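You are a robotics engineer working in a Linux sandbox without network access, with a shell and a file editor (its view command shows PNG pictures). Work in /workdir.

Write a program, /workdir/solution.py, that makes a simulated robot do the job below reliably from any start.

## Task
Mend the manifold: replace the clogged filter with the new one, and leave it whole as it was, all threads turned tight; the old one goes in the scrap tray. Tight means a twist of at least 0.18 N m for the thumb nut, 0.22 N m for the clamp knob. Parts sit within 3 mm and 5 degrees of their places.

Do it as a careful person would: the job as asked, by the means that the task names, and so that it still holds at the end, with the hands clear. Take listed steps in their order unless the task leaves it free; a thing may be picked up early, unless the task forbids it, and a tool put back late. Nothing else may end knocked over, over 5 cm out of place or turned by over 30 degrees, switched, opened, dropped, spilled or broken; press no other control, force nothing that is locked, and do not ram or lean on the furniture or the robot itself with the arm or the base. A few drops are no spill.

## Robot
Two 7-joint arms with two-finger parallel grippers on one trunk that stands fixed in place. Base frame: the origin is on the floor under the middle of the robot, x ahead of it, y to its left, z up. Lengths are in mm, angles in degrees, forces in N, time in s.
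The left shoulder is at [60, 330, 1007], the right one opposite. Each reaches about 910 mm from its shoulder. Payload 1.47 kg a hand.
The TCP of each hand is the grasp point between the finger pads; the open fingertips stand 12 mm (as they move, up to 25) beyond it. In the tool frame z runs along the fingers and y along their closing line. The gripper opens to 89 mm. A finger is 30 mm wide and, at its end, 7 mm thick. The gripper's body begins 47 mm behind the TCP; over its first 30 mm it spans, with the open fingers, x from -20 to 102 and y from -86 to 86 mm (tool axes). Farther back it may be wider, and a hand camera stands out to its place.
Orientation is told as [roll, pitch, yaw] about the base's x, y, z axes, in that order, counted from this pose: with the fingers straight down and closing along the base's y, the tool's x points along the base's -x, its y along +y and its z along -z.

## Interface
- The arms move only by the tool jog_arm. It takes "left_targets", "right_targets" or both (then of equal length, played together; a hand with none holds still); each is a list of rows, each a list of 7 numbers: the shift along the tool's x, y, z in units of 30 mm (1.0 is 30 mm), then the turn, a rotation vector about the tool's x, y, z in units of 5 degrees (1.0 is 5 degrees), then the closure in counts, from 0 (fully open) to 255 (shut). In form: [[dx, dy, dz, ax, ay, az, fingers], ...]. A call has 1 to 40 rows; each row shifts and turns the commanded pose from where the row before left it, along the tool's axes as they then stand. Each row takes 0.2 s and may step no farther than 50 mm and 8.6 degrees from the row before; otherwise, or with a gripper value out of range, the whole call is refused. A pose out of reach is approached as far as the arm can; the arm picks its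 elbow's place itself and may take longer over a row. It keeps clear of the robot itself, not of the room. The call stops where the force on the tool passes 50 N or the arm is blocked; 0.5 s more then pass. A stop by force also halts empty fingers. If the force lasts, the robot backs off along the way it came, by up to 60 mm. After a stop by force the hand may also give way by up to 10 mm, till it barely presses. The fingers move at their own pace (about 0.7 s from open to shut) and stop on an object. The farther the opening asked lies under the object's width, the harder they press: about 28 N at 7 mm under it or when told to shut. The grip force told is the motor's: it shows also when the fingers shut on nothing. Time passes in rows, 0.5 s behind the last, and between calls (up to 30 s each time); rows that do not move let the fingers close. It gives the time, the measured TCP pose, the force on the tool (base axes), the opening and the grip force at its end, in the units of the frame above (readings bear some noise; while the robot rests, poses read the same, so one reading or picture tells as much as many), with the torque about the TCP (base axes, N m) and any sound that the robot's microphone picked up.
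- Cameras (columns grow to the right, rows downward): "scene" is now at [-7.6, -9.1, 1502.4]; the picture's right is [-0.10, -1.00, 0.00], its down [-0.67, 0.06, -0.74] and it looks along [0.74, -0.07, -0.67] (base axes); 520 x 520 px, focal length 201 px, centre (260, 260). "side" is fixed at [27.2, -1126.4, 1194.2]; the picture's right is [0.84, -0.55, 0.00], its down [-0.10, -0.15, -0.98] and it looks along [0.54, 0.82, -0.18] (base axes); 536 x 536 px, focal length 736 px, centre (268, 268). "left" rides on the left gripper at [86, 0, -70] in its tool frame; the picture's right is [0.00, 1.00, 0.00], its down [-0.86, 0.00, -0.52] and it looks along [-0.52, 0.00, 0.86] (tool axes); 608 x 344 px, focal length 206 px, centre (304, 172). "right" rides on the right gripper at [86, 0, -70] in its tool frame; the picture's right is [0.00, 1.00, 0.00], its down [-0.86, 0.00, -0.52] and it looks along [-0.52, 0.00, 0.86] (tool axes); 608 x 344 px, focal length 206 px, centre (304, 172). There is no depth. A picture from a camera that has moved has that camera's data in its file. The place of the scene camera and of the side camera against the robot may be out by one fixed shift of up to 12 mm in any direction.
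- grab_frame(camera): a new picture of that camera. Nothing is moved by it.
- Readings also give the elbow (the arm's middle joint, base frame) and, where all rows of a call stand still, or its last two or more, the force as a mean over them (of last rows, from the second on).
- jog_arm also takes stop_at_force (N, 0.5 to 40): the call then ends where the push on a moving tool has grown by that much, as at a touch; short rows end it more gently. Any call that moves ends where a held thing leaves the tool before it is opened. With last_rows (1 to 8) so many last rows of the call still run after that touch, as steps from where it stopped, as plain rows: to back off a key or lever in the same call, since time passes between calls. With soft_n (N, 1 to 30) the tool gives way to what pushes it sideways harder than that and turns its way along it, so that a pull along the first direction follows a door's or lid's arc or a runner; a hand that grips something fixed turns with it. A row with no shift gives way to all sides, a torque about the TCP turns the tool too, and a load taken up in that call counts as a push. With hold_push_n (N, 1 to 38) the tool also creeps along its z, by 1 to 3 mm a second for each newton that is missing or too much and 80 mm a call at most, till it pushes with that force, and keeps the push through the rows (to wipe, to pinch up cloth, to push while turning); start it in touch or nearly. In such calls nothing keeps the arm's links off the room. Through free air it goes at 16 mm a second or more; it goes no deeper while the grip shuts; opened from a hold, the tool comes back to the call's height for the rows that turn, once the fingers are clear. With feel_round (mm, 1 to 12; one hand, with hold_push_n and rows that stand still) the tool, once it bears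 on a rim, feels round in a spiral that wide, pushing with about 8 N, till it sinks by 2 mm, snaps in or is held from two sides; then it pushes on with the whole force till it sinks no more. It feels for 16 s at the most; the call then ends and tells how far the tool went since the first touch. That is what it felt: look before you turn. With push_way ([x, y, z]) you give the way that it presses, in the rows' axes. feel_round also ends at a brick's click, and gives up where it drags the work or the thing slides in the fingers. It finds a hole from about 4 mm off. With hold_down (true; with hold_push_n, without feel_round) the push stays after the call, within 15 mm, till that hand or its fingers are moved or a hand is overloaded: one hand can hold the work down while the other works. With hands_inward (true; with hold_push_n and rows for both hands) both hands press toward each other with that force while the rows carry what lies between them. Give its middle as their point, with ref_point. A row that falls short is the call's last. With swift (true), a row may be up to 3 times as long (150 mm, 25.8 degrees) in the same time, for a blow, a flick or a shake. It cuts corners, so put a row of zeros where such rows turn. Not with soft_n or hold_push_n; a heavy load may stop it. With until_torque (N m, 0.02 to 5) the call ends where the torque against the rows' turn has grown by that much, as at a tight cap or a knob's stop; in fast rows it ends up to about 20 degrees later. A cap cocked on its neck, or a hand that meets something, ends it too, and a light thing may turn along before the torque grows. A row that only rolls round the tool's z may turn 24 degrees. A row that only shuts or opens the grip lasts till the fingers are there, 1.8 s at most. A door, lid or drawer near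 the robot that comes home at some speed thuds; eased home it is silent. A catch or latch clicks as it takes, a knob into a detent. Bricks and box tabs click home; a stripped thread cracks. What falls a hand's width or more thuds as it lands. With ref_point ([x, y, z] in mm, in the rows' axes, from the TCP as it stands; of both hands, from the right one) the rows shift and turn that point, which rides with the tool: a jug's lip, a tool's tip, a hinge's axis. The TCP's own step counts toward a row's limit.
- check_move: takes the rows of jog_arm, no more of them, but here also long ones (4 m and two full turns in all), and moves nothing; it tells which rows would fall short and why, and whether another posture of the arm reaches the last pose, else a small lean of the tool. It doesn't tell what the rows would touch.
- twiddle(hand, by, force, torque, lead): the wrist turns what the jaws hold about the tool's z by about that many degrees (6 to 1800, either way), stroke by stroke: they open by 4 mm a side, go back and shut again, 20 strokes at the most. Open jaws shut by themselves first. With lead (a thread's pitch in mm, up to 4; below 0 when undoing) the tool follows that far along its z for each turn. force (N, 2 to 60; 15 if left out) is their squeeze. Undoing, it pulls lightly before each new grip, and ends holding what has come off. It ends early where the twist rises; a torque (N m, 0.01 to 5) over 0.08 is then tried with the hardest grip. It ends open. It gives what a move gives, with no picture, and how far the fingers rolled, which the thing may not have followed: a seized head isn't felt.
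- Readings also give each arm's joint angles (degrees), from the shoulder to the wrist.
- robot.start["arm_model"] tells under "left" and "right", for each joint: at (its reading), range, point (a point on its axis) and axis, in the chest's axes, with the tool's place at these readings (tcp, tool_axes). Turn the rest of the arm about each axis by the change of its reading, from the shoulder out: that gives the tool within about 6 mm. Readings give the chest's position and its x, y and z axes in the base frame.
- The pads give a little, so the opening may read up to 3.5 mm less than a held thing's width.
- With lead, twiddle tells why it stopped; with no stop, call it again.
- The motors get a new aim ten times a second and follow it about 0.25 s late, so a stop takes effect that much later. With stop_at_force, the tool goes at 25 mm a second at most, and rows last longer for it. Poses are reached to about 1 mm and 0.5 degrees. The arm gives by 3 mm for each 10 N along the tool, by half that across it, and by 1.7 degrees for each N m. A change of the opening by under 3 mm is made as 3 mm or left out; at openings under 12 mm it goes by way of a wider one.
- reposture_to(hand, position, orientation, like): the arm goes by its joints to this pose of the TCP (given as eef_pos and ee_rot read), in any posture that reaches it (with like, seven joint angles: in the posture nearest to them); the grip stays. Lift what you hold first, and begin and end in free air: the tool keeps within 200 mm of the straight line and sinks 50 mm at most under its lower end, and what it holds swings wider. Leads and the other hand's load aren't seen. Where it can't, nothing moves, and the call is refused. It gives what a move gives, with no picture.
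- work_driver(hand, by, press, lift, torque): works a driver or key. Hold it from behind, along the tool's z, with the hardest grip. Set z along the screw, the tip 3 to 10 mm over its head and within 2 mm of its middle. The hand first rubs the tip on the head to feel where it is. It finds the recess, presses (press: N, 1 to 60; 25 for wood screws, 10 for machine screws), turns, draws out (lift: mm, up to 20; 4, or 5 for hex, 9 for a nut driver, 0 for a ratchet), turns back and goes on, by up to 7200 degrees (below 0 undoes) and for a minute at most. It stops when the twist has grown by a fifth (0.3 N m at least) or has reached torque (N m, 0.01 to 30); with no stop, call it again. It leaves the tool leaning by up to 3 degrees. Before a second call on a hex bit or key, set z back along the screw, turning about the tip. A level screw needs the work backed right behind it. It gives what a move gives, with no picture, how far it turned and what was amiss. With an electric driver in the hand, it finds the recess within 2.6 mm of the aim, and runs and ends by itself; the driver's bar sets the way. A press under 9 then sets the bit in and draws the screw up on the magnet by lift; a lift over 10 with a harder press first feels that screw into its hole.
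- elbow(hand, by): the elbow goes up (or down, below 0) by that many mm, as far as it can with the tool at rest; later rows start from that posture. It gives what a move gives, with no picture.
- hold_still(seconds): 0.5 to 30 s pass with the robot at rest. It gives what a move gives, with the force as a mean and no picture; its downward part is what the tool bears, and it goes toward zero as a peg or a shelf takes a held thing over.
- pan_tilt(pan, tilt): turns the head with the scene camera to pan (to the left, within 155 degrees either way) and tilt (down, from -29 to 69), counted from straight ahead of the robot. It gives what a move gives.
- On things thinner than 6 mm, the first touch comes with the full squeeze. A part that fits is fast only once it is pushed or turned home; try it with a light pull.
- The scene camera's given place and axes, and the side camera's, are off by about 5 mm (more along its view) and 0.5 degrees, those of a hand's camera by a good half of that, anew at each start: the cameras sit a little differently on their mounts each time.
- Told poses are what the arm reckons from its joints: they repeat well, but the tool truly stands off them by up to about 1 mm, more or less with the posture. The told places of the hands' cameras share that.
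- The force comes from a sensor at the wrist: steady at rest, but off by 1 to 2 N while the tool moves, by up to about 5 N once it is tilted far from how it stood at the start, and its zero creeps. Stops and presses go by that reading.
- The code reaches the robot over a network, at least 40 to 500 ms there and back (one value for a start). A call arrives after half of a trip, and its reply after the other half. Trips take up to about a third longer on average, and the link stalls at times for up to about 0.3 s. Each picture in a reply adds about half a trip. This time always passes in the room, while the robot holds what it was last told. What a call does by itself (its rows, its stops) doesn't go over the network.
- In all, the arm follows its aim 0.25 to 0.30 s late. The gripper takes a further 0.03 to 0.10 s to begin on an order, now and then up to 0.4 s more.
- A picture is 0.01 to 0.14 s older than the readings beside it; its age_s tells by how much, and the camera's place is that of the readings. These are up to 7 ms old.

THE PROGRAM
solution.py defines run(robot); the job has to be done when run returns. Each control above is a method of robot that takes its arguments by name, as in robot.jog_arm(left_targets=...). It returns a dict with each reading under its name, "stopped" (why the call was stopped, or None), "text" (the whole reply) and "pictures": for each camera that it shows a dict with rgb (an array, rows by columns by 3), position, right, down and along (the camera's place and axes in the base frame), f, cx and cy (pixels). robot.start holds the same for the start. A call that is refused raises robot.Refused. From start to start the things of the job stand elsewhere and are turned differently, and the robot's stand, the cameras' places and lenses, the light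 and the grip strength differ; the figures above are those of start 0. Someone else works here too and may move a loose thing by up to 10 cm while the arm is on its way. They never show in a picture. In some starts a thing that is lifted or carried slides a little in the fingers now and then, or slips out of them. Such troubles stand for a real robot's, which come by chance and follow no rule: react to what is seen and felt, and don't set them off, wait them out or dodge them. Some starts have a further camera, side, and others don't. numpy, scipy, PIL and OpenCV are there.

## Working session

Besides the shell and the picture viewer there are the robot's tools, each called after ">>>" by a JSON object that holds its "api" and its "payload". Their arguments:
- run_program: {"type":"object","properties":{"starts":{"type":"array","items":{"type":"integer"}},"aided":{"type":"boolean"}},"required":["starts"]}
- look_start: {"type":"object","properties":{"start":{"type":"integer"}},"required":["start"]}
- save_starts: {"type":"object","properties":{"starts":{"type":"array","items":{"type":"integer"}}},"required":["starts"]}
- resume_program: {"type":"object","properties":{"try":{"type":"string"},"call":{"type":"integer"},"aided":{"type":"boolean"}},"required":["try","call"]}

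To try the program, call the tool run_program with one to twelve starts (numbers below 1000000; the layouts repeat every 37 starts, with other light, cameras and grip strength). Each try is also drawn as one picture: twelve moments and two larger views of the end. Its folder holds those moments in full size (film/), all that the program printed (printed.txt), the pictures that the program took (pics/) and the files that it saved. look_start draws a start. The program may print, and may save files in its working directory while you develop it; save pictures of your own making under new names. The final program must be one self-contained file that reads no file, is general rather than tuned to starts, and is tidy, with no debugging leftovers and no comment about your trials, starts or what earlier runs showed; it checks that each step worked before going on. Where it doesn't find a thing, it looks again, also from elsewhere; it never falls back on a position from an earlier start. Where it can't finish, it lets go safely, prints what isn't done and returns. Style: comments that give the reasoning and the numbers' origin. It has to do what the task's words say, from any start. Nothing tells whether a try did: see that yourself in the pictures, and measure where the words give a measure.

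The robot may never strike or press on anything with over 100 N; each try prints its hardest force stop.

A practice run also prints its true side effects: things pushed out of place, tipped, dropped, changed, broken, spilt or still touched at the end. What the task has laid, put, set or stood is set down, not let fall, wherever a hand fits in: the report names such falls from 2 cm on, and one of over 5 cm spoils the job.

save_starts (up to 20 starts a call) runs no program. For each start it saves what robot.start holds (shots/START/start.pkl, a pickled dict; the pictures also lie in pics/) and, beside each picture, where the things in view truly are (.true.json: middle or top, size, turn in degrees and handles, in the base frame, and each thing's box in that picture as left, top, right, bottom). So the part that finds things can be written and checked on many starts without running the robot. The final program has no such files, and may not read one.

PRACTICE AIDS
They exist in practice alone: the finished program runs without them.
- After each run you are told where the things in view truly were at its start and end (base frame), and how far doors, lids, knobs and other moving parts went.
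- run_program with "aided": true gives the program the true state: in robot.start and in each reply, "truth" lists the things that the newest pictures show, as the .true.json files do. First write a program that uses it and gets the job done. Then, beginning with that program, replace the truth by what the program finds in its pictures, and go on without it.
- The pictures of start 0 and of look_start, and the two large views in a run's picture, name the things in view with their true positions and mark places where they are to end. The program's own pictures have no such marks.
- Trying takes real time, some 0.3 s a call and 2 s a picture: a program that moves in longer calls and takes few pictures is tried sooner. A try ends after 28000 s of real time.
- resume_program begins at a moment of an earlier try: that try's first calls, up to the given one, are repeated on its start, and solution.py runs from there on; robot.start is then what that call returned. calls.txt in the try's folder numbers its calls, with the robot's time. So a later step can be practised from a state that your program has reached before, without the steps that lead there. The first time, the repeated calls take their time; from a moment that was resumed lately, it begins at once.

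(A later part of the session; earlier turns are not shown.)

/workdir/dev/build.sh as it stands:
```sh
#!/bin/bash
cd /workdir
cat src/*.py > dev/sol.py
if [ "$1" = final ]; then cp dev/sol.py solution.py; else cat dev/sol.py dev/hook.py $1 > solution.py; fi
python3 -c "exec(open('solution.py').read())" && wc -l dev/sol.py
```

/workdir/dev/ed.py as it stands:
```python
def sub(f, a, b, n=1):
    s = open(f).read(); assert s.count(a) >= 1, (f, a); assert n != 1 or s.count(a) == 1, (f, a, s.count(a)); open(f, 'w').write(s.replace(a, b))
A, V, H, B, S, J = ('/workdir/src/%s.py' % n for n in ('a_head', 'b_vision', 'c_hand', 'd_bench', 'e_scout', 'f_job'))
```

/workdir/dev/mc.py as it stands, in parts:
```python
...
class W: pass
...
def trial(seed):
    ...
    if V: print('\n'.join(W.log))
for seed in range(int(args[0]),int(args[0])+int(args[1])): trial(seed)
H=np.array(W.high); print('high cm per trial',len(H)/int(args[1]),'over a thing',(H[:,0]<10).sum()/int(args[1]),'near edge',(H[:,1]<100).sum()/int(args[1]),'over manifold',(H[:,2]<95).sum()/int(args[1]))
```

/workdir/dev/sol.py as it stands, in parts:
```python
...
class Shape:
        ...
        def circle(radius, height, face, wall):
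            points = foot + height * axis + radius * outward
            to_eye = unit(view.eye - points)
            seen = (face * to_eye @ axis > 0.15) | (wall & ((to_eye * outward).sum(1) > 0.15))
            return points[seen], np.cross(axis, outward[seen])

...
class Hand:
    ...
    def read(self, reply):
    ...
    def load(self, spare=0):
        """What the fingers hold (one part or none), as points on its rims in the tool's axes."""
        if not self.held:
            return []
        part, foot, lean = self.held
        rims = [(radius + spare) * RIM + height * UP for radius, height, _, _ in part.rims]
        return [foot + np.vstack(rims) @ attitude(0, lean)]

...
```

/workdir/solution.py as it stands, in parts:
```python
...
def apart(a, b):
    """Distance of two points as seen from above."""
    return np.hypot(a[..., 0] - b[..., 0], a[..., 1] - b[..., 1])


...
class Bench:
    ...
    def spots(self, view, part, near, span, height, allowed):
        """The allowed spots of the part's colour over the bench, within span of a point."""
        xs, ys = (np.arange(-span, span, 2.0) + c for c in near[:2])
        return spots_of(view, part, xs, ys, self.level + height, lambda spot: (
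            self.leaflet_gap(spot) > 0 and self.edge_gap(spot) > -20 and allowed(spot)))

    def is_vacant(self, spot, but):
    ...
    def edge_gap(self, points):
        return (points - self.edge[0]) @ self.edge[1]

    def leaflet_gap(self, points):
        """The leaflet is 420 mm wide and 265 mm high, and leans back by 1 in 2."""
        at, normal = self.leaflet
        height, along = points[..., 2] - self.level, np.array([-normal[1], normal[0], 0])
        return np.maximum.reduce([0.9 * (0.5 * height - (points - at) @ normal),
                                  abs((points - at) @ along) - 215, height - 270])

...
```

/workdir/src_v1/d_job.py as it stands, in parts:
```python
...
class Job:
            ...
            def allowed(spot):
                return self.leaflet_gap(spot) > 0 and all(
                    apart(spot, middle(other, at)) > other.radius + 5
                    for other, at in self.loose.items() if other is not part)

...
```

```bash
cd /workdir; python3 dev/verify.py 090; python3 dev/slips.py 090; for r in 1100 ; do echo == $r; grep -n -E "Dropped|SOUND|> locate|< locate|> bring|< examine|< park|< pick|< thread_on|< best_grasp" runs/090_start$r/trace.txt | cut -c1-170 | sed -n '/clogged/,/end disc/p' ; done; python3 dev/mc.py 144 1 -v | grep -n -B6 -A3 "Note" | head -70
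```

```text
090_start1090 thumb max 0.33 last 0.33 n 27 z 140.7 | clamp max 0.41 last 0.41 n 32 z 176.2 | sounds [] locates 0 mishaps 0
090_start1092 thumb max 0.36 last 0.35 n 42 z 141.1 | clamp max 0.36 last 0.36 n 32 z 176.1 | sounds [] locates 0 mishaps 0
090_start1093 thumb max 0.35 last 0.35 n 27 z 140.9 | clamp max 0.39 last 0.39 n 31 z 176.5 | sounds [] locates 0 mishaps 0
090_start1094 thumb max 0.34 last 0.34 n 44 z 140.5 | clamp max 0.46 last 0.45 n 39 z 175.7 | sounds [] locates 0 mishaps 0
090_start1095 thumb max 0.32 last 0.32 n 43 z 140.8 | clamp max 0.41 last 0.38 n 32 z 176.4 | sounds [] locates 1 mishaps 0
090_start1096 thumb max 0.34 last 0.34 n 66 z 140.5 | clamp max 0.47 last 0.38 n 37 z 175.7 | sounds [] locates 0 mishaps 0
090_start1097 thumb max 0.36 last 0.35 n 28 z 141.2 | clamp max 0.42 last 0.38 n 37 z 176.4 | sounds [] locates 1 mishaps 0
090_start1098 thumb max 0.33 last 0.33 n 192 z 140.3 | clamp max 0.44 last 0.44 n 33 z 175.9 | sounds [] locates 0 mishaps 0
090_start1099 thumb max 0.34 last 0.34 n 49 z 140.9 | clamp max 0.41 last 0.41 n 31 z 176.2 | sounds [] locates 1 mishaps 0
090_start1100 thumb max 0.33 last 0.32 n 27 z 141.6 | clamp max 0.44 last 0.44 n 32 z 175.8 | sounds ['heard: thud', 'heard: thud'] locates 4 mishaps 0
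090_start1101 thumb max 0.38 last 0.38 n 31 z 140.7 | clamp max 0.41 last 0.41 n 31 z 176.1 | sounds [] locates 2 mishaps 0
090_start1102 thumb max 0.37 last 0.37 n 45 z 140.9 | clamp max 0.43 last 0.42 n 32 z 176.4 | sounds [] locates 0 mishaps 0
090 1095 filter bowl  r   0>  0 z 128>251 lift/take_off          stack r    0 off    0 share 0.00 z  91 az 1.00
090 1099 filter bowl  r   0>  0 z 128>252 lift/take_off          stack r    0 off    0 share 0.00 z  91 az 1.00
090 1100 clogged filt r 159>159 z 235>105 carry/put_in_tray      loose r  130 off   48 share 0.00 z  14 az -0.00
090 1100 new filter   r 157>  8 z 182>244 carry/put_on_post      loose r  156 off   28 share 0.02 z  14 az -0.00
090 1101 filter bowl  r   0>  0 z 128>252 lift/take_off          loose r    5 off    5 share 0.00 z 111 az 0.97
== 1100
361:  402.0 #238 > bring(clogged filter,fn,fn)
384:  425.7 #251       SOUND heard: thud
385:  425.7 #251    ! go(left,([747.05 115.91 844.80],150.22,10),pace=35) Dropped the clogged filter slipped from the fingers
386:  425.7 #251   ! carry(left,([782.37 328.93 851.80],149.81,10.00)) Dropped the clogged filter slipped from the fingers
387:  425.7 #251  ! put_in_tray(left) Dropped the clogged filter slipped from the fingers
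390:  428.8 #253  > locate(clogged filter,trusting=True)
411:  438.7 #261   < examine = (0.00,([751.57 102.36 708.86],[-0.03 -0.32 0.95])) 
444:  462.2 #270   < examine = (0.85,([747.32 37.82 754.22],[0.05 1.00 0.00])) 
445:  462.2 #270  < locate = None loose middle [748.90 67.78 754.22] axis [-0.05 -1.00 -0.00]
450:  462.2 #270   < best_grasp = (left,120,([749.61 90.29 768.76],97.70,10)) 
468:  485.3 #282  < pick = left 
499:  501.6 #291  < park = False 
500:  501.6 #291  > locate(clogged filter,trusting=True)
511:  510.9 #297   < examine = (0.80,([655.22 458.68 754.22],[0.26 0.97 0.00])) 
512:  510.9 #297  < locate = None loose middle [662.90 487.68 754.22] axis [0.26 0.97 0.00]
517:  510.9 #297   < best_grasp = (left,225,([669.09 508.96 769.12],241.23,-20)) 
532:  527.1 #305  < pick = left 
551:  538.6 #312  < park = True 
566:  542.5 #314   < best_grasp = (left,180,([659.03 483.51 804.76],194.37,10)) 
605:  563.1 #328  < pick = left 
625:  577.1 #337 > bring(new filter,fn,fn)
637:  584.0 #341   < best_grasp = (right,180,([672.11 -289.12 804.98],-176.18,0)) 
674:  605.1 #355  < pick = right 
693:  615.4 #362  < park = True 
703:  616.9 #364   < best_grasp = (left,180,([602.62 -287.29 803.00],131.32,30)) 
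731:  637.0 #376  < pick = left 
737:  642.8 #379       SOUND heard: thud
738:  642.8 #379    ! go(left,([632.82 2.11 984.70],150.22,30.00),pace=35) Dropped the new filter slipped from the fingers
739:  642.8 #379   ! carry(left,([632.82 2.11 984.70],150.22,30.00)) Dropped the new filter slipped from the fingers
740:  642.8 #379  ! put_on_post(left) Dropped the new filter slipped from the fingers
743:  645.8 #381  > locate(new filter,trusting=True)
757:  660.7 #391   < examine = (0.00,([624.81 -80.92 740.20],[-0.01 -1.00 0.00])) 
776:  677.4 #398   < examine = (0.73,([670.11 -162.38 754.22],[-0.99 0.16 0.00])) 
777:  677.4 #398  < locate = None loose middle [640.52 -157.49 754.22] axis [0.99 -0.16 -0.00]
782:  677.4 #398   < best_grasp = (right,195,([662.47 -160.72 769.12],-179.26,-20)) 
798:  694.3 #406  < pick = right 
817:  706.8 #413  < park = True 
827:  709.2 #415   < best_grasp = (left,180,([580.35 -218.87 804.09],133.48,20)) 
866:  733.8 #431  < pick = left 
879:  757.3 #438   < thread_on = True 
887:  760.9 #441 > bring(end disc,fn,fn)
14-BRING end disc
15-took right end disc [639.9, -99.2, 851.0] lean 0 upright at 0.0
16-put right end disc [729.9, -379.2, 743.0] lean 0
17-BRING clogged filter
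18-took right clogged filter [639.9, -99.2, 818.0] lean 30 upright at 30.0
19-FELL clogged filter [702.0, 8.8, 754.0] [-1.0, 0.1, 0.0]
20:>> Note: the clogged filter slipped from the fingers.
21-examine [738.8, 26.6, 770.0] 0.0
22-examine [702.0, 8.8, 754.0] 0.85
23-took right clogged filter [702.0, 8.8, 754.0] lean -20 upright at 70.0
24:>> Note: there is no free way for the right hand.
25-put right clogged filter [701.1, 5.5, 756.5] lean -20
26-examine [701.1, 5.5, 754.0] 0.85
27-took right clogged filter [701.3, 5.3, 754.0] lean -20 upright at 70.0
28:>> Note: there is no free way for the right hand.
29-put right clogged filter [701.3, 5.3, 756.5] lean -20
30-examine [701.3, 5.3, 754.0] 0.85
31-took right clogged filter [703.1, 5.3, 754.0] lean -30 upright at 60.0
32:>> Note: there is no free way for the right hand.
33-put right clogged filter [703.0, 5.3, 756.5] lean -30
34-examine [703.0, 5.3, 754.0] 0.85
35-took right clogged filter [704.2, 4.6, 754.0] lean -30 upright at 60.0
36:>> Note: there is no free way for the right hand.
37-put right clogged filter [704.2, 4.6, 756.5] lean -30
38-examine [704.2, 4.6, 754.0] 0.85
39-took right clogged filter [705.1, 2.9, 754.0] lean -30 upright at 60.0
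40:>> Note: there is no free way for the right hand.
41-put right clogged filter [705.1, 2.8, 756.5] lean -30
42-examine [705.1, 2.8, 754.0] 0.85
43-took right clogged filter [704.2, 1.5, 754.0] lean -30 upright at 60.0
44:>> Note: there is no free way for the right hand.
45-put right clogged filter [704.2, 1.5, 756.5] lean -30
46-examine [704.2, 1.5, 754.0] 0.85
47-took left clogged filter [702.6, 3.3, 754.0] lean 60 upright at -30.0
```

>>> {"api": "run_program", "payload": {"starts": [1103,1104,1105,1106,1107,1108,1109,1110,1111,1112,1113,1114]}}

```text
start 1103: the program ran to its end; ended at 996 s after 576 calls; force stops 0; side effects: none; picture: runs/091_start1103/film.png
truly, at the start (base frame, mm): bowl seal middle [640.0, -100.0, 782.0], turned -90.0 degrees; new filter middle [661.0, -277.0, 770.0], turned -11.0 degrees; filter bowl middle [640.0, -100.0, 831.0], turned -90.0 degrees; fiber washer middle [640.0, -100.0, 880.0], turned -90.0 degrees; clamp knob middle [640.0, -100.0, 894.0], turned -90.0 degrees; scrap top [722.0, 234.0, 744.0], turned -99.0 degrees
truly, at the end (base frame, mm): bowl seal middle [640.0, -100.0, 782.0], turned -90.0 degrees; new filter middle [641.0, -100.0, 818.0], turned 6.0 degrees; filter bowl middle [640.0, -100.0, 831.0], turned -60.0 degrees; fiber washer middle [640.0, -100.0, 880.0], turned -106.0 degrees; clamp knob middle [640.0, -100.0, 894.0], turned -67.0 degrees; clogged filter middle [722.0, 236.0, 774.0], turned -91.0 degrees; scrap top [722.0, 234.0, 744.0], turned -99.0 degrees; scrap tray middle [722.0, 234.0, 755.0], turned -99.0 degrees
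t 995.7 calls 576 views 87 cpu 30

start 1104: the program ran to its end; ended at 968 s after 546 calls; force stops 0; side effects: none; picture: runs/091_start1104/film.png
truly, at the start (base frame, mm): bowl seal middle [640.0, -50.0, 782.0], turned -90.0 degrees; new filter middle [683.0, -320.0, 770.0], turned -21.0 degrees; filter bowl middle [640.0, -50.0, 831.0], turned -90.0 degrees; fiber washer middle [640.0, -50.0, 880.0], turned -90.0 degrees; clamp knob middle [640.0, -50.0, 894.0], turned -90.0 degrees; scrap top [615.0, 263.0, 744.0], turned -60.0 degrees; scrap tray middle [615.0, 263.0, 755.0], turned -60.0 degrees
truly, at the end (base frame, mm): bowl seal middle [640.0, -50.0, 782.0], turned -90.0 degrees; new filter middle [640.0, -50.0, 818.0], turned 11.0 degrees; end disc middle [640.0, -50.0, 851.0], turned -105.0 degrees; filter bowl middle [641.0, -50.0, 831.0], turned -64.0 degrees; fiber washer middle [640.0, -50.0, 880.0], turned -76.0 degrees; clamp knob middle [640.0, -50.0, 894.0], turned -75.0 degrees; clogged filter middle [611.0, 270.0, 774.0], turned -82.0 degrees; scrap top [615.0, 263.0, 744.0], turned -60.0 degrees; scrap tray middle [615.0, 263.0, 755.0], turned -60.0 degrees
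t 968.3 calls 546 views 77 cpu 24

start 1105: the program ran to its end; ended at 1040 s after 565 calls; force stops 0; side effects: none; picture: runs/091_start1105/film.png
truly, at the start (base frame, mm): bowl seal middle [640.0, -150.0, 782.0], turned -90.0 degrees; new filter middle [560.0, -299.0, 770.0], turned -148.0 degrees; filter bowl middle [640.0, -150.0, 831.0], turned -90.0 degrees; fiber washer middle [640.0, -150.0, 880.0], turned -90.0 degrees; clamp knob middle [640.0, -150.0, 894.0], turned -90.0 degrees; scrap top [679.0, 174.0, 744.0], turned -83.0 degrees
truly, at the end (base frame, mm): bowl seal middle [640.0, -150.0, 782.0], turned -90.0 degrees; new filter middle [640.0, -149.0, 818.0], turned -135.0 degrees; filter bowl middle [640.0, -150.0, 831.0], turned -105.0 degrees; fiber washer middle [640.0, -150.0, 880.0], turned -75.0 degrees; clamp knob middle [640.0, -150.0, 894.0], turned -75.0 degrees; clogged filter middle [677.0, 177.0, 774.0], turned -83.0 degrees; scrap top [679.0, 174.0, 744.0], turned -83.0 degrees; scrap tray middle [679.0, 174.0, 755.0], turned -83.0 degrees
t 1040.2 calls 565 views 79 cpu 24

start 1106: the program ran to its end; ended at 1069 s after 553 calls; force stops 0; side effects: none; picture: runs/091_start1106/film.png
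truly, at the start (base frame, mm): bowl seal middle [640.0, -100.0, 782.0], turned -90.0 degrees; new filter middle [538.0, -199.0, 770.0], turned 51.0 degrees; filter bowl middle [640.0, -100.0, 831.0], turned -90.0 degrees; fiber washer middle [640.0, -100.0, 880.0], turned -90.0 degrees; clamp knob middle [640.0, -100.0, 894.0], turned -90.0 degrees; scrap top [680.0, 163.0, 744.0], turned -69.0 degrees
truly, at the end (base frame, mm): bowl seal middle [640.0, -100.0, 782.0], turned -90.0 degrees; new filter middle [641.0, -100.0, 818.0], turned 58.0 degrees; filter bowl middle [640.0, -99.0, 831.0], turned -60.0 degrees; fiber washer middle [640.0, -100.0, 880.0], turned -75.0 degrees; clamp knob middle [640.0, -100.0, 894.0], turned -73.0 degrees; clogged filter middle [683.0, 164.0, 774.0], turned -88.0 degrees; scrap top [680.0, 163.0, 744.0], turned -69.0 degrees; scrap tray middle [680.0, 163.0, 755.0], turned -69.0 degrees
t 1068.9 calls 553 views 80 cpu 27

start 1107: the program ran to its end; ended at 1019 s after 572 calls; force stops 0; side effects: none; picture: runs/091_start1107/film.png
truly, at the start (base frame, mm): bowl seal middle [640.0, -50.0, 782.0], turned -90.0 degrees; new filter middle [529.0, -70.0, 770.0], turned 29.0 degrees; filter bowl middle [640.0, -50.0, 831.0], turned -90.0 degrees; fiber washer middle [640.0, -50.0, 880.0], turned -90.0 degrees; clamp knob middle [640.0, -50.0, 894.0], turned -90.0 degrees; scrap top [819.0, 249.0, 744.0], turned -128.0 degrees
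truly, at the end (base frame, mm): bowl seal middle [640.0, -50.0, 782.0], turned -90.0 degrees; new filter middle [641.0, -50.0, 818.0], turned -4.0 degrees; filter bowl middle [640.0, -50.0, 831.0], turned -106.0 degrees; fiber washer middle [640.0, -50.0, 880.0], turned -76.0 degrees; clamp knob middle [640.0, -50.0, 894.0], turned -76.0 degrees; clogged filter middle [820.0, 251.0, 774.0], turned -85.0 degrees; scrap top [819.0, 249.0, 744.0], turned -128.0 degrees
t 1018.5 calls 572 views 84 cpu 27

start 1108: the program ran to its end; ended at 1029 s after 570 calls; force stops 0; side effects: none; picture: runs/091_start1108/film.png
truly, at the start (base frame, mm): bowl seal middle [640.0, -50.0, 782.0], turned -90.0 degrees; new filter middle [739.0, -268.0, 770.0], turned 98.0 degrees; filter bowl middle [640.0, -50.0, 831.0], turned -90.0 degrees; fiber washer middle [640.0, -50.0, 880.0], turned -90.0 degrees; clamp knob middle [640.0, -50.0, 894.0], turned -90.0 degrees; scrap top [689.0, 215.0, 744.0], turned -101.0 degrees
truly, at the end (base frame, mm): bowl seal middle [640.0, -50.0, 782.0], turned -90.0 degrees; new filter middle [640.0, -49.0, 818.0], turned 118.0 degrees; end disc middle [641.0, -50.0, 851.0], turned -59.0 degrees; filter bowl middle [640.0, -50.0, 831.0], turned -105.0 degrees; fiber washer middle [640.0, -50.0, 880.0], turned -60.0 degrees; thumb nut middle [640.0, -50.0, 859.0], turned -20.0 degrees; clamp knob middle [640.0, -50.0, 894.0], turned -74.0 degrees; clogged filter middle [690.0, 216.0, 774.0], turned -89.0 degrees; scrap top [689.0, 215.0, 744.0], turned -101.0 degrees; scrap tray middle [689.0, 215.0, 755.0], turned -101.0 degrees
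t 1029.1 calls 570 views 78 cpu 24

start 1109: the program ran to its end; ended at 1092 s after 573 calls; force stops 0; side effects: none; picture: runs/091_start1109/film.png
truly, at the start (base frame, mm): bowl seal middle [640.0, -50.0, 782.0], turned -90.0 degrees; new filter middle [528.0, -189.0, 770.0], turned 63.0 degrees; filter bowl middle [640.0, -50.0, 831.0], turned -90.0 degrees; fiber washer middle [640.0, -50.0, 880.0], turned -90.0 degrees; clamp knob middle [640.0, -50.0, 894.0], turned -90.0 degrees; scrap top [737.0, 230.0, 744.0], turned -130.0 degrees
truly, at the end (base frame, mm): bowl seal middle [640.0, -50.0, 782.0], turned -90.0 degrees; new filter middle [641.0, -50.0, 818.0], turned 72.0 degrees; filter bowl middle [640.0, -50.0, 831.0], turned -105.0 degrees; fiber washer middle [640.0, -50.0, 880.0], turned -75.0 degrees; clamp knob middle [640.0, -50.0, 894.0], turned -73.0 degrees; clogged filter middle [739.0, 233.0, 774.0], turned -89.0 degrees; scrap top [737.0, 230.0, 744.0], turned -130.0 degrees
t 1091.8 calls 573 views 84 cpu 26

start 1110: the program ran to its end; ended at 1009 s after 567 calls; force stops 0; side effects: none; picture: runs/091_start1110/film.png
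truly, at the start (base frame, mm): bowl seal middle [690.0, -100.0, 782.0], turned -90.0 degrees; new filter middle [576.0, -181.0, 770.0], turned -146.0 degrees; filter bowl middle [690.0, -100.0, 831.0], turned -90.0 degrees; fiber washer middle [690.0, -100.0, 880.0], turned -90.0 degrees; clamp knob middle [690.0, -100.0, 894.0], turned -90.0 degrees; scrap top [745.0, 180.0, 744.0], turned -55.0 degrees
truly, at the end (base frame, mm): bowl seal middle [690.0, -100.0, 782.0], turned -90.0 degrees; new filter middle [691.0, -99.0, 818.0], turned -157.0 degrees; end disc middle [690.0, -99.0, 851.0], turned -55.0 degrees; filter bowl middle [690.0, -100.0, 831.0], turned -103.0 degrees; fiber washer middle [690.0, -100.0, 880.0], turned -88.0 degrees; thumb nut middle [690.0, -100.0, 859.0], turned -23.0 degrees; clamp knob middle [690.0, -100.0, 894.0], turned -72.0 degrees; clogged filter middle [751.0, 182.0, 774.0], turned -84.0 degrees; scrap top [745.0, 180.0, 744.0], turned -55.0 degrees
t 1008.8 calls 567 views 83 cpu 33

start 1111: the program ran to its end; ended at 1149 s after 604 calls; force stops 0; side effects: none; picture: runs/091_start1111/film.png
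truly, at the start (base frame, mm): bowl seal middle [640.0, -100.0, 782.0], turned -90.0 degrees; new filter middle [605.0, -438.0, 770.0], turned -176.0 degrees; filter bowl middle [640.0, -100.0, 831.0], turned -90.0 degrees; fiber washer middle [640.0, -100.0, 880.0], turned -90.0 degrees; clamp knob middle [640.0, -100.0, 894.0], turned -90.0 degrees; scrap top [649.0, 105.0, 744.0], turned -72.0 degrees; scrap tray middle [649.0, 105.0, 755.0], turned -72.0 degrees
truly, at the end (base frame, mm): bowl seal middle [640.0, -100.0, 782.0], turned -90.0 degrees; new filter middle [641.0, -99.0, 818.0], turned -143.0 degrees; filter bowl middle [640.0, -100.0, 831.0], turned -61.0 degrees; fiber washer middle [640.0, -100.0, 880.0], turned -76.0 degrees; clamp knob middle [640.0, -100.0, 894.0], turned -70.0 degrees; clogged filter middle [651.0, 100.0, 774.0], turned -90.0 degrees; scrap top [649.0, 105.0, 744.0], turned -72.0 degrees
t 1149.1 calls 604 views 83 cpu 26

start 1112: the program ran to its end; ended at 1013 s after 597 calls; force stops 0; side effects: none; picture: runs/091_start1112/film.png
truly, at the start (base frame, mm): bowl seal middle [690.0, -150.0, 782.0], turned -90.0 degrees; new filter middle [716.0, -310.0, 770.0], turned 57.0 degrees; filter bowl middle [690.0, -150.0, 831.0], turned -90.0 degrees; fiber washer middle [690.0, -150.0, 880.0], turned -90.0 degrees; clamp knob middle [690.0, -150.0, 894.0], turned -90.0 degrees; scrap top [648.0, 67.0, 744.0], turned -94.0 degrees
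truly, at the end (base frame, mm): bowl seal middle [690.0, -150.0, 782.0], turned -90.0 degrees; new filter middle [691.0, -150.0, 818.0], turned 71.0 degrees; filter bowl middle [690.0, -150.0, 831.0], turned -50.0 degrees; fiber washer middle [690.0, -150.0, 880.0], turned -60.0 degrees; clamp knob middle [690.0, -150.0, 894.0], turned -73.0 degrees; clogged filter middle [647.0, 67.0, 774.0], turned -86.0 degrees; scrap top [648.0, 67.0, 744.0], turned -94.0 degrees
t 1013.3 calls 597 views 80 cpu 32

start 1113: the program ran to its end; ended at 1193 s after 576 calls; force stops 0; side effects: none; picture: runs/091_start1113/film.png
truly, at the start (base frame, mm): bowl seal middle [640.0, -150.0, 782.0], turned -90.0 degrees; new filter middle [698.0, -468.0, 770.0], turned -109.0 degrees; filter bowl middle [640.0, -150.0, 831.0], turned -90.0 degrees; fiber washer middle [640.0, -150.0, 880.0], turned -90.0 degrees; clamp knob middle [640.0, -150.0, 894.0], turned -90.0 degrees; scrap top [610.0, 210.0, 744.0], turned -53.0 degrees
truly, at the end (base frame, mm): bowl seal middle [640.0, -150.0, 782.0], turned -90.0 degrees; new filter middle [641.0, -150.0, 818.0], turned -95.0 degrees; filter bowl middle [640.0, -150.0, 831.0], turned -45.0 degrees; fiber washer middle [640.0, -150.0, 880.0], turned -105.0 degrees; clamp knob middle [640.0, -150.0, 894.0], turned -68.0 degrees; clogged filter middle [613.0, 214.0, 774.0], turned -92.0 degrees; scrap top [610.0, 210.0, 744.0], turned -53.0 degrees; scrap tray middle [610.0, 210.0, 755.0], turned -53.0 degrees
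t 1193.2 calls 576 views 82 cpu 28

start 1114: the program ran to its end; ended at 1021 s after 574 calls; force stops 0; side effects: none; picture: runs/091_start1114/film.png
truly, at the start (base frame, mm): bowl seal middle [640.0, -100.0, 782.0], turned -90.0 degrees; new filter middle [671.0, -242.0, 770.0], turned -87.0 degrees; filter bowl middle [640.0, -100.0, 831.0], turned -90.0 degrees; fiber washer middle [640.0, -100.0, 880.0], turned -90.0 degrees; clamp knob middle [640.0, -100.0, 894.0], turned -90.0 degrees; scrap top [690.0, 248.0, 744.0], turned -100.0 degrees
truly, at the end (base frame, mm): bowl seal middle [640.0, -100.0, 782.0], turned -90.0 degrees; new filter middle [641.0, -100.0, 818.0], turned -75.0 degrees; filter bowl middle [640.0, -100.0, 831.0], turned -104.0 degrees; fiber washer middle [640.0, -100.0, 880.0], turned -59.0 degrees; clamp knob middle [640.0, -100.0, 894.0], turned -72.0 degrees; clogged filter middle [690.0, 254.0, 774.0], turned -83.0 degrees; scrap top [690.0, 248.0, 744.0], turned -100.0 degrees; scrap tray middle [690.0, 248.0, 755.0], turned -100.0 degrees
t 1020.7 calls 574 views 78 cpu 25
```

```bash
cd /workdir; python3 dev/verify.py 091; cat > dev/ends.py <<'E'
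"""Knob's end angle per layout, against the start's -90, and twist."""
import re,glob,sys
for f in sorted(sum((glob.glob(f'/workdir/runs/{a}*/trace.txt') for a in sys.argv[1:]),[])):
    L=open(f).read().split('\n')
    print(f.split('/')[3], [l[8:90] for l in L if ('Mishap' in l or 'Trouble' in l)][:3], 'parks',sum('< park' in l for l in L),'picks None',sum('< pick = None' in l for l in L), 'sight False',sum('< sight = False' in l for l in L))
E
python3 dev/ends.py 090 091
```

```text
091_start1103 thumb max 0.38 last 0.38 n 26 z 141.2 | clamp max 0.52 last 0.52 n 31 z 175.9 | sounds [] locates 1 mishaps 0
091_start1104 thumb max 0.36 last 0.36 n 33 z 140.8 | clamp max 0.41 last 0.39 n 35 z 176.5 | sounds [] locates 0 mishaps 0
091_start1105 thumb max 0.37 last 0.37 n 44 z 141.2 | clamp max 0.47 last 0.42 n 34 z 175.7 | sounds [] locates 0 mishaps 0
091_start1106 thumb max 0.34 last 0.33 n 31 z 141.0 | clamp max 0.44 last 0.44 n 34 z 175.8 | sounds [] locates 1 mishaps 0
091_start1107 thumb max 0.39 last 0.39 n 30 z 140.9 | clamp max 0.52 last 0.52 n 37 z 175.6 | sounds [] locates 0 mishaps 0
091_start1108 thumb max 0.36 last 0.34 n 49 z 140.2 | clamp max 0.43 last 0.42 n 35 z 176.3 | sounds [] locates 0 mishaps 0
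091_start1109 thumb max 0.38 last 0.38 n 30 z 141.6 | clamp max 0.45 last 0.45 n 33 z 176.4 | sounds [] locates 0 mishaps 0
091_start1110 thumb max 0.35 last 0.35 n 32 z 141.1 | clamp max 0.39 last 0.39 n 30 z 176.2 | sounds [] locates 1 mishaps 0
091_start1111 thumb max 0.36 last 0.36 n 61 z 140.7 | clamp max 0.41 last 0.41 n 32 z 176.0 | sounds [] locates 1 mishaps 0
091_start1112 thumb max 0.34 last 0.33 n 73 z 140.5 | clamp max 0.38 last 0.38 n 33 z 176.2 | sounds [] locates 1 mishaps 0
091_start1113 thumb max 0.37 last 0.37 n 43 z 140.8 | clamp max 0.40 last 0.37 n 35 z 175.7 | sounds [] locates 1 mishaps 0
091_start1114 thumb max 0.34 last 0.34 n 49 z 140.8 | clamp max 0.44 last 0.44 n 32 z 176.1 | sounds [] locates 0 mishaps 0
090_start1090 [] parks 5 picks None 0 sight False 0
090_start1092 [] parks 5 picks None 0 sight False 0
090_start1093 [] parks 5 picks None 0 sight False 0
090_start1094 [] parks 5 picks None 0 sight False 0
090_start1095 [] parks 5 picks None 0 sight False 0
090_start1096 [] parks 6 picks None 0 sight False 0
090_start1097 [] parks 6 picks None 0 sight False 0
090_start1098 [] parks 5 picks None 0 sight False 0
090_start1099 [] parks 5 picks None 0 sight False 0
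090_start1100 [] parks 9 picks None 0 sight False 0
090_start1101 [] parks 5 picks None 0 sight False 0
090_start1102 [] parks 6 picks None 0 sight False 0
091_start1103 [] parks 6 picks None 0 sight False 0
091_start1104 [] parks 5 picks None 0 sight False 0
091_start1105 [] parks 5 picks None 0 sight False 0
091_start1106 [] parks 5 picks None 0 sight False 0
091_start1107 [] parks 6 picks None 0 sight False 0
091_start1108 [] parks 5 picks None 0 sight False 0
091_start1109 [] parks 6 picks None 0 sight False 0
091_start1110 [] parks 5 picks None 0 sight False 0
091_start1111 [] parks 5 picks None 0 sight False 0
091_start1112 [] parks 5 picks None 0 sight False 0
091_start1113 [] parks 5 picks None 0 sight False 0
091_start1114 [] parks 5 picks None 0 sight False 0
```

```bash
cd /workdir; for r in 090_start1097 091_start1103 091_start1106 091_start1110 091_start1111 091_start1112 091_start1113; do echo == $r; grep -n -B7 "> locate" runs/$r/trace.txt | grep -E "match|> locate|sight|park|measure|fit " | cut -c1-150 | tail -4;  grep -E "< locate|< examine" runs/$r/trace.txt | cut -c1-140; done
```

```text
== 090_start1097
878-  607.6 #348      match view57 thumb nut 0.96 at [667.47 -166.08 740.20] axis [0.00 0.00 1.00] moved [-1.44 -0.16 0.00]
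879-  607.6 #348      match view57 fiber washer 0.93 at [668.69 -271.35 740.20] axis [0.00 0.00 1.00] moved [-0.44 -1.47 0.00]
880-  607.6 #348      match view57 thumb nut 0.00 at [729.62 -239.21 740.20] axis [0.00 0.00 1.00] moved [-9.29 -9.29 0.00]
881:  607.6 #348  > locate(thumb nut,trusting=True)
  621.8 #358   < examine = (0.94,([668.53 -167.17 740.20],[0.00 0.00 1.00])) 
  621.8 #358  < locate = None loose middle [668.53 -167.17 745.70] axis [0.00 0.00 1.00]
== 091_start1103
676-  595.2 #350      match view57 thumb nut 0.00 at [752.93 -269.00 740.21] axis [0.00 0.00 1.00] moved [-8.64 -8.04 0.00]
677-  595.2 #350      match view57 thumb nut 0.95 at [683.36 -230.82 740.21] axis [0.00 0.00 1.00] moved [-2.21 -1.87 0.00]
678-  595.2 #350      match view57 thumb nut 0.00 at [752.93 -269.00 740.21] axis [0.00 0.00 1.00] moved [-8.64 -8.04 0.00]
679:  595.2 #350  > locate(thumb nut,trusting=True)
  608.3 #360   < examine = (0.94,([684.48 -231.41 740.21],[0.00 0.00 1.00])) 
  608.3 #360  < locate = None loose middle [684.48 -231.41 745.71] axis [0.00 0.00 1.00]
== 091_start1106
502-  553.4 #289      match view43 clamp knob 0.23 at [618.96 -444.28 740.21] axis [0.00 0.00 1.00] moved [4.07 -28.60 0.00]
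503-  553.4 #289      match view43 clamp knob 0.18 at [533.72 -404.93 740.21] axis [0.00 0.00 1.00] moved [2.83 -9.25 0.00]
504-  553.4 #289      match view43 end disc 0.16 at [733.84 -383.37 740.21] axis [0.00 0.00 1.00] moved [2.78 -4.25 0.00]
505:  553.4 #289  > locate(end disc,trusting=True)
  569.4 #299   < examine = (0.89,([660.99 -383.72 740.21],[0.00 0.00 1.00])) 
  569.4 #299  < locate = None loose middle [660.99 -383.72 743.21] axis [0.00 0.00 1.00]
== 091_start1110
692-  718.6 #407      match view57 filter bowl 0.87 at [687.43 32.73 740.42] axis [0.00 0.00 1.00] moved [9.83 -12.59 0.00]
693-  718.6 #407      match view57 filter bowl 0.44 at [663.86 -27.10 740.42] axis [0.00 0.00 1.00] moved [4.27 -8.42 0.00]
694-  718.6 #407      match view57 filter bowl 0.18 at [636.07 84.22 740.42] axis [0.00 0.00 1.00] moved [4.47 4.90 0.00]
695:  718.6 #407  > locate(filter bowl,trusting=True)
  733.1 #415   < examine = (0.84,([686.97 33.13 740.42],[0.00 0.00 1.00])) 
  733.1 #415  < locate = None loose middle [686.97 33.13 787.42] axis [0.00 0.00 1.00]
== 091_start1111
503-  559.4 #292      match view43 end disc 0.17 at [736.51 -271.89 739.61] axis [0.00 0.00 1.00] moved [29.53 -13.50 0.00]
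504-  559.4 #292      match view43 end disc 0.31 at [763.56 -267.66 739.61] axis [0.00 0.00 1.00] moved [0.58 -15.26 0.00]
505-  559.4 #292      match view43 end disc 0.15 at [707.14 -265.79 739.61] axis [0.00 0.00 1.00] moved [-3.84 -5.39 0.00]
506:  559.4 #292  > locate(end disc,trusting=True)
  575.1 #302   < examine = (0.76,([628.08 -250.80 739.61],[0.00 0.00 1.00])) 
  575.1 #302  < locate = None loose middle [628.08 -250.80 742.61] axis [0.00 0.00 1.00]
== 091_start1112
752-  749.8 #451      match view57 clamp knob 0.00 at [622.96 -382.01 740.42] axis [0.00 0.00 1.00] moved [-9.64 -9.64 0.00]
753-  749.8 #451      match view57 clamp knob 0.14 at [529.49 -398.18 740.42] axis [0.00 0.00 1.00] moved [-5.12 -1.81 0.00]
754-  749.8 #451      match view57 filter bowl 0.25 at [630.52 -539.41 740.42] axis [0.00 0.00 1.00] moved [0.04 1.21 0.00]
755:  749.8 #451  > locate(filter bowl,trusting=True)
  757.6 #457   < examine = (0.86,([579.88 -625.84 740.42],[0.00 0.00 1.00])) 
  757.6 #457  < locate = None loose middle [579.88 -625.84 787.42] axis [0.00 0.00 1.00]
== 091_start1113
855-  996.6 #484      match view73 clamp knob 0.37 at [622.88 -231.81 740.33] axis [0.00 0.00 1.00] moved [-5.60 10.88 0.00]
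856-  996.6 #484      match view73 clamp knob 0.32 at [651.65 -217.48 740.33] axis [0.00 0.00 1.00] moved [-10.84 25.20 0.00]
857-  996.6 #484      match view73 clamp knob 0.01 at [584.92 -365.24 740.33] axis [0.00 0.00 1.00] moved [-6.48 5.24 0.00]
858:  996.6 #484  > locate(clamp knob,trusting=True)
 1006.3 #490   < examine = (0.81,([621.33 -436.75 740.33],[0.00 0.00 1.00])) 
 1006.3 #490  < locate = None loose middle [621.33 -436.75 752.83] axis [0.00 0.00 1.00]
```

```bash
cd /workdir; ls shots | wc -l; cat > /tmp/spots.py <<'E'
import sys,re,subprocess
src=open('/workdir/dev/mc.py').read().replace("for seed in range(int(args[0]),int(args[0])+int(args[1])): trial(seed)","""P=[]
for seed in range(int(args[0]),int(args[0])+int(args[1])):
    trial(seed); P+=[eval(re.search(r'(\\[.*\\])',l)[1]) for l in W.log if l.startswith('put')]
pickle.dump(P,open('/tmp/P%s.pkl'%args[0],'wb'))""")
exec(src)
E
(python3 /tmp/spots.py 0 37 0.1 0.15 > /tmp/a.txt & python3 /tmp/spots.py 37 37 0.1 0.15 > /tmp/b.txt; wait); grep -c " ok" /tmp/a.txt /tmp/b.txt; python3 - <<'E'
import pickle,glob,numpy as np,cv2
P=np.array(pickle.load(open('/tmp/P0.pkl','rb'))+pickle.load(open('/tmp/P37.pkl','rb')))
print(P.min(0),P.max(0))
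xs,ys=np.arange(1250,400,-2.),np.arange(1100,-1100,-2.)
G=np.stack([*np.meshgrid(xs,ys,indexing='ij'),np.full((len(xs),len(ys)),740.)],-1)
ims=[]
for f in sorted(glob.glob('/workdir/runs/09[01]_start*/views.pkl'))[::6]:
    V=pickle.load(open(f,'rb'))
    acc=[]
    for v in V[:2]:
        p=v['pic']; A=np.column_stack([p[k] for k in ('right','down','along')]); s=(G-p['position'])@A
        u=s[...,:2]/np.maximum(s[...,2:],1)*p['f']+[p['cx'],p['cy']]
        acc.append(cv2.remap(np.asarray(p['rgb'],np.uint8),np.float32(u),None,cv2.INTER_LINEAR))
    im=np.where((ys>0)[None,:,None],acc[0],acc[1]).copy()
    for x,y,_ in P: cv2.circle(im,(int((1100-y)/2),int((1250-x)/2)),1,(255,255,0),-1)
    ims.append(im)
cv2.imwrite('/workdir/dev/m.png',cv2.resize(np.vstack([np.hstack(ims[:2]),np.hstack(ims[2:4])]),None,fx=.7,fy=.7,interpolation=cv2.INTER_AREA)[...,::-1])
E
```

```text
78
/tmp/a.txt:37
/tmp/b.txt:37
[ 569.1 -590.   741. ] [819.8 509.8 901.5]
```

View /workdir/dev/m.png

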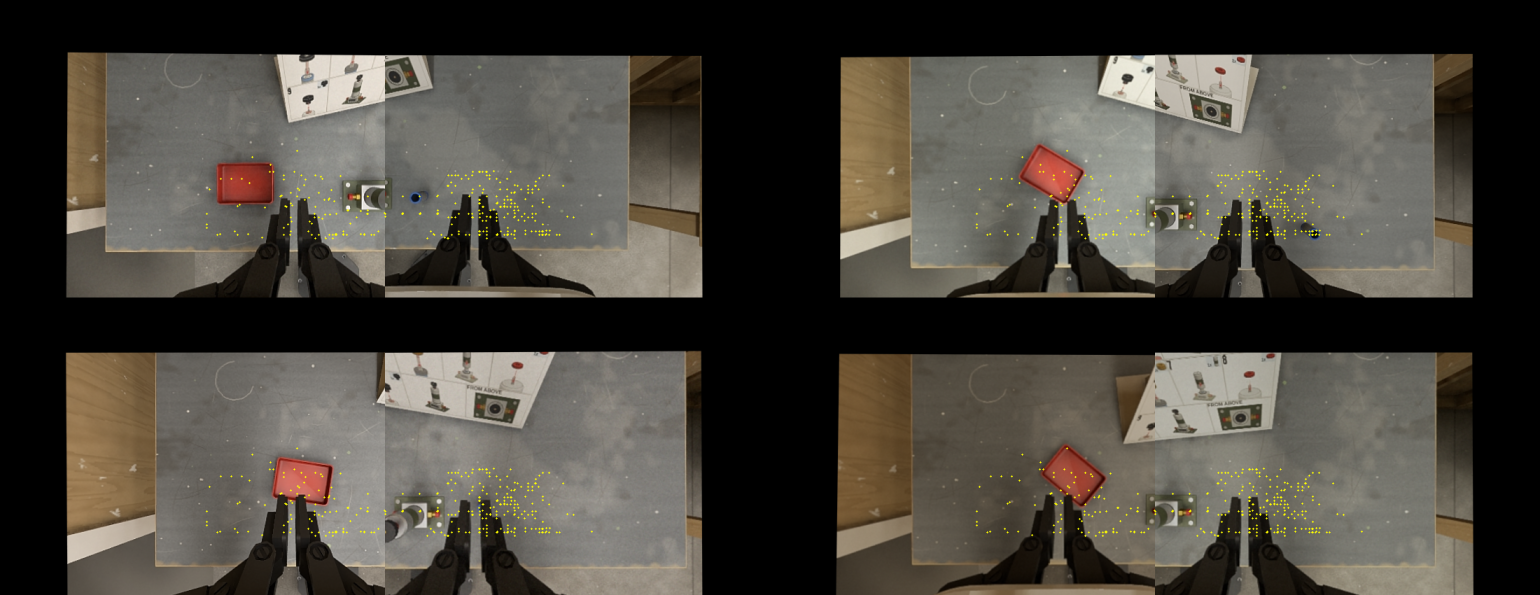

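```bash
cd /workdir; python3 - <<'E'
exec(open('/workdir/dev/ed.py').read())
sub(B,'''        """The allowed spots of the part's colour over the bench, within span of a point."""
''','''        """The allowed spots of the part's colour within span of a point, and over the bench:
        that ends 750 mm to either side of the manifold."""
''')
sub(B,'''            self.leaflet_gap(spot) > 0 and self.edge_gap(spot) > -20 and allowed(spot)))
''','''            self.leaflet_gap(spot) > 0 and self.edge_gap(spot) > -20 and apart(spot, self.post) < 750
            and allowed(spot)))
''')
E
dev/build.sh final; awk 'length>112' solution.py; python3 -m pyflakes solution.py 2>&1 | head; grep -n -i -E "trial|earlier|debug|todo|truth|open\(|pickle|start [0-9]|runs? [0-9]" solution.py; grep -n "print(" solution.py; python3 - <<'E'
import ast,re
src=open('/workdir/solution.py').read(); t=ast.parse(src)
names=[n.name for n in ast.walk(t) if isinstance(n,(ast.FunctionDef,ast.ClassDef))]+[x.id for n in t.body if isinstance(n,ast.Assign) for tg in n.targets for x in ast.walk(tg) if isinstance(x,ast.Name)]
print('unused:',[n for n in names if len(re.findall(r'\b'+n+r'\b',src))<2 and n not in('run','__init__')])
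E
python3 dev/mc.py 300 12 | cut -c1-90 | tail -13; cp -r src src_v6
```

```text
1678 dev/sol.py
python3.13: No module named pyflakes
1035:                    print(f"Note: {mishap}.")
1638:                print(f"Note: {dropped}.")
1641:                print(f"Note: {mishap}.")
1672:        print(f"Stopped: {trouble}.")
1673:        print("Not done: " + "; ".join(words for words, _, _ in steps) + ".")
1678:            print(f"The {hand.name} hand is not drawn back: {trouble}.")
unused: []
300 ok fell 3 moved 3 took 15 missed 0 clash 0 mishap 0 8s slow 0.0 room 27 
301 ok fell 2 moved 0 took 14 missed 0 clash 0 mishap 0 8s slow 0.0 room 17 
302 ok fell 1 moved 0 took 13 missed 0 clash 0 mishap 0 6s slow 0.0 room 25 
303 ok fell 2 moved 0 took 14 missed 0 clash 0 mishap 0 7s slow 0.0 room 20 
304 ok fell 4 moved 2 took 16 missed 0 clash 0 mishap 0 10s slow 0.0 room 18 
305 ok fell 0 moved 1 took 13 missed 0 clash 0 mishap 0 6s slow 0.0 room 17 
306 ok fell 4 moved 0 took 18 missed 0 clash 0 mishap 0 10s slow 0.3 room 20 
307 ok fell 1 moved 0 took 13 missed 0 clash 0 mishap 0 7s slow 0.1 room 17 
308 ok fell 2 moved 5 took 14 missed 1 clash 0 mishap 0 8s slow 0.0 room 27 
309 ok fell 0 moved 0 took 12 missed 0 clash 0 mishap 0 6s slow 0.0 room 16 
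310 ok fell 2 moved 1 took 15 missed 1 clash 0 mishap 0 8s slow 0.0 room 20 
311 ok fell 0 moved 0 took 13 missed 0 clash 0 mishap 0 6s slow 0.0 room 23 
high cm per trial 271.3333333333333 over a thing 3.9166666666666665 near edge 7.8333333333
```

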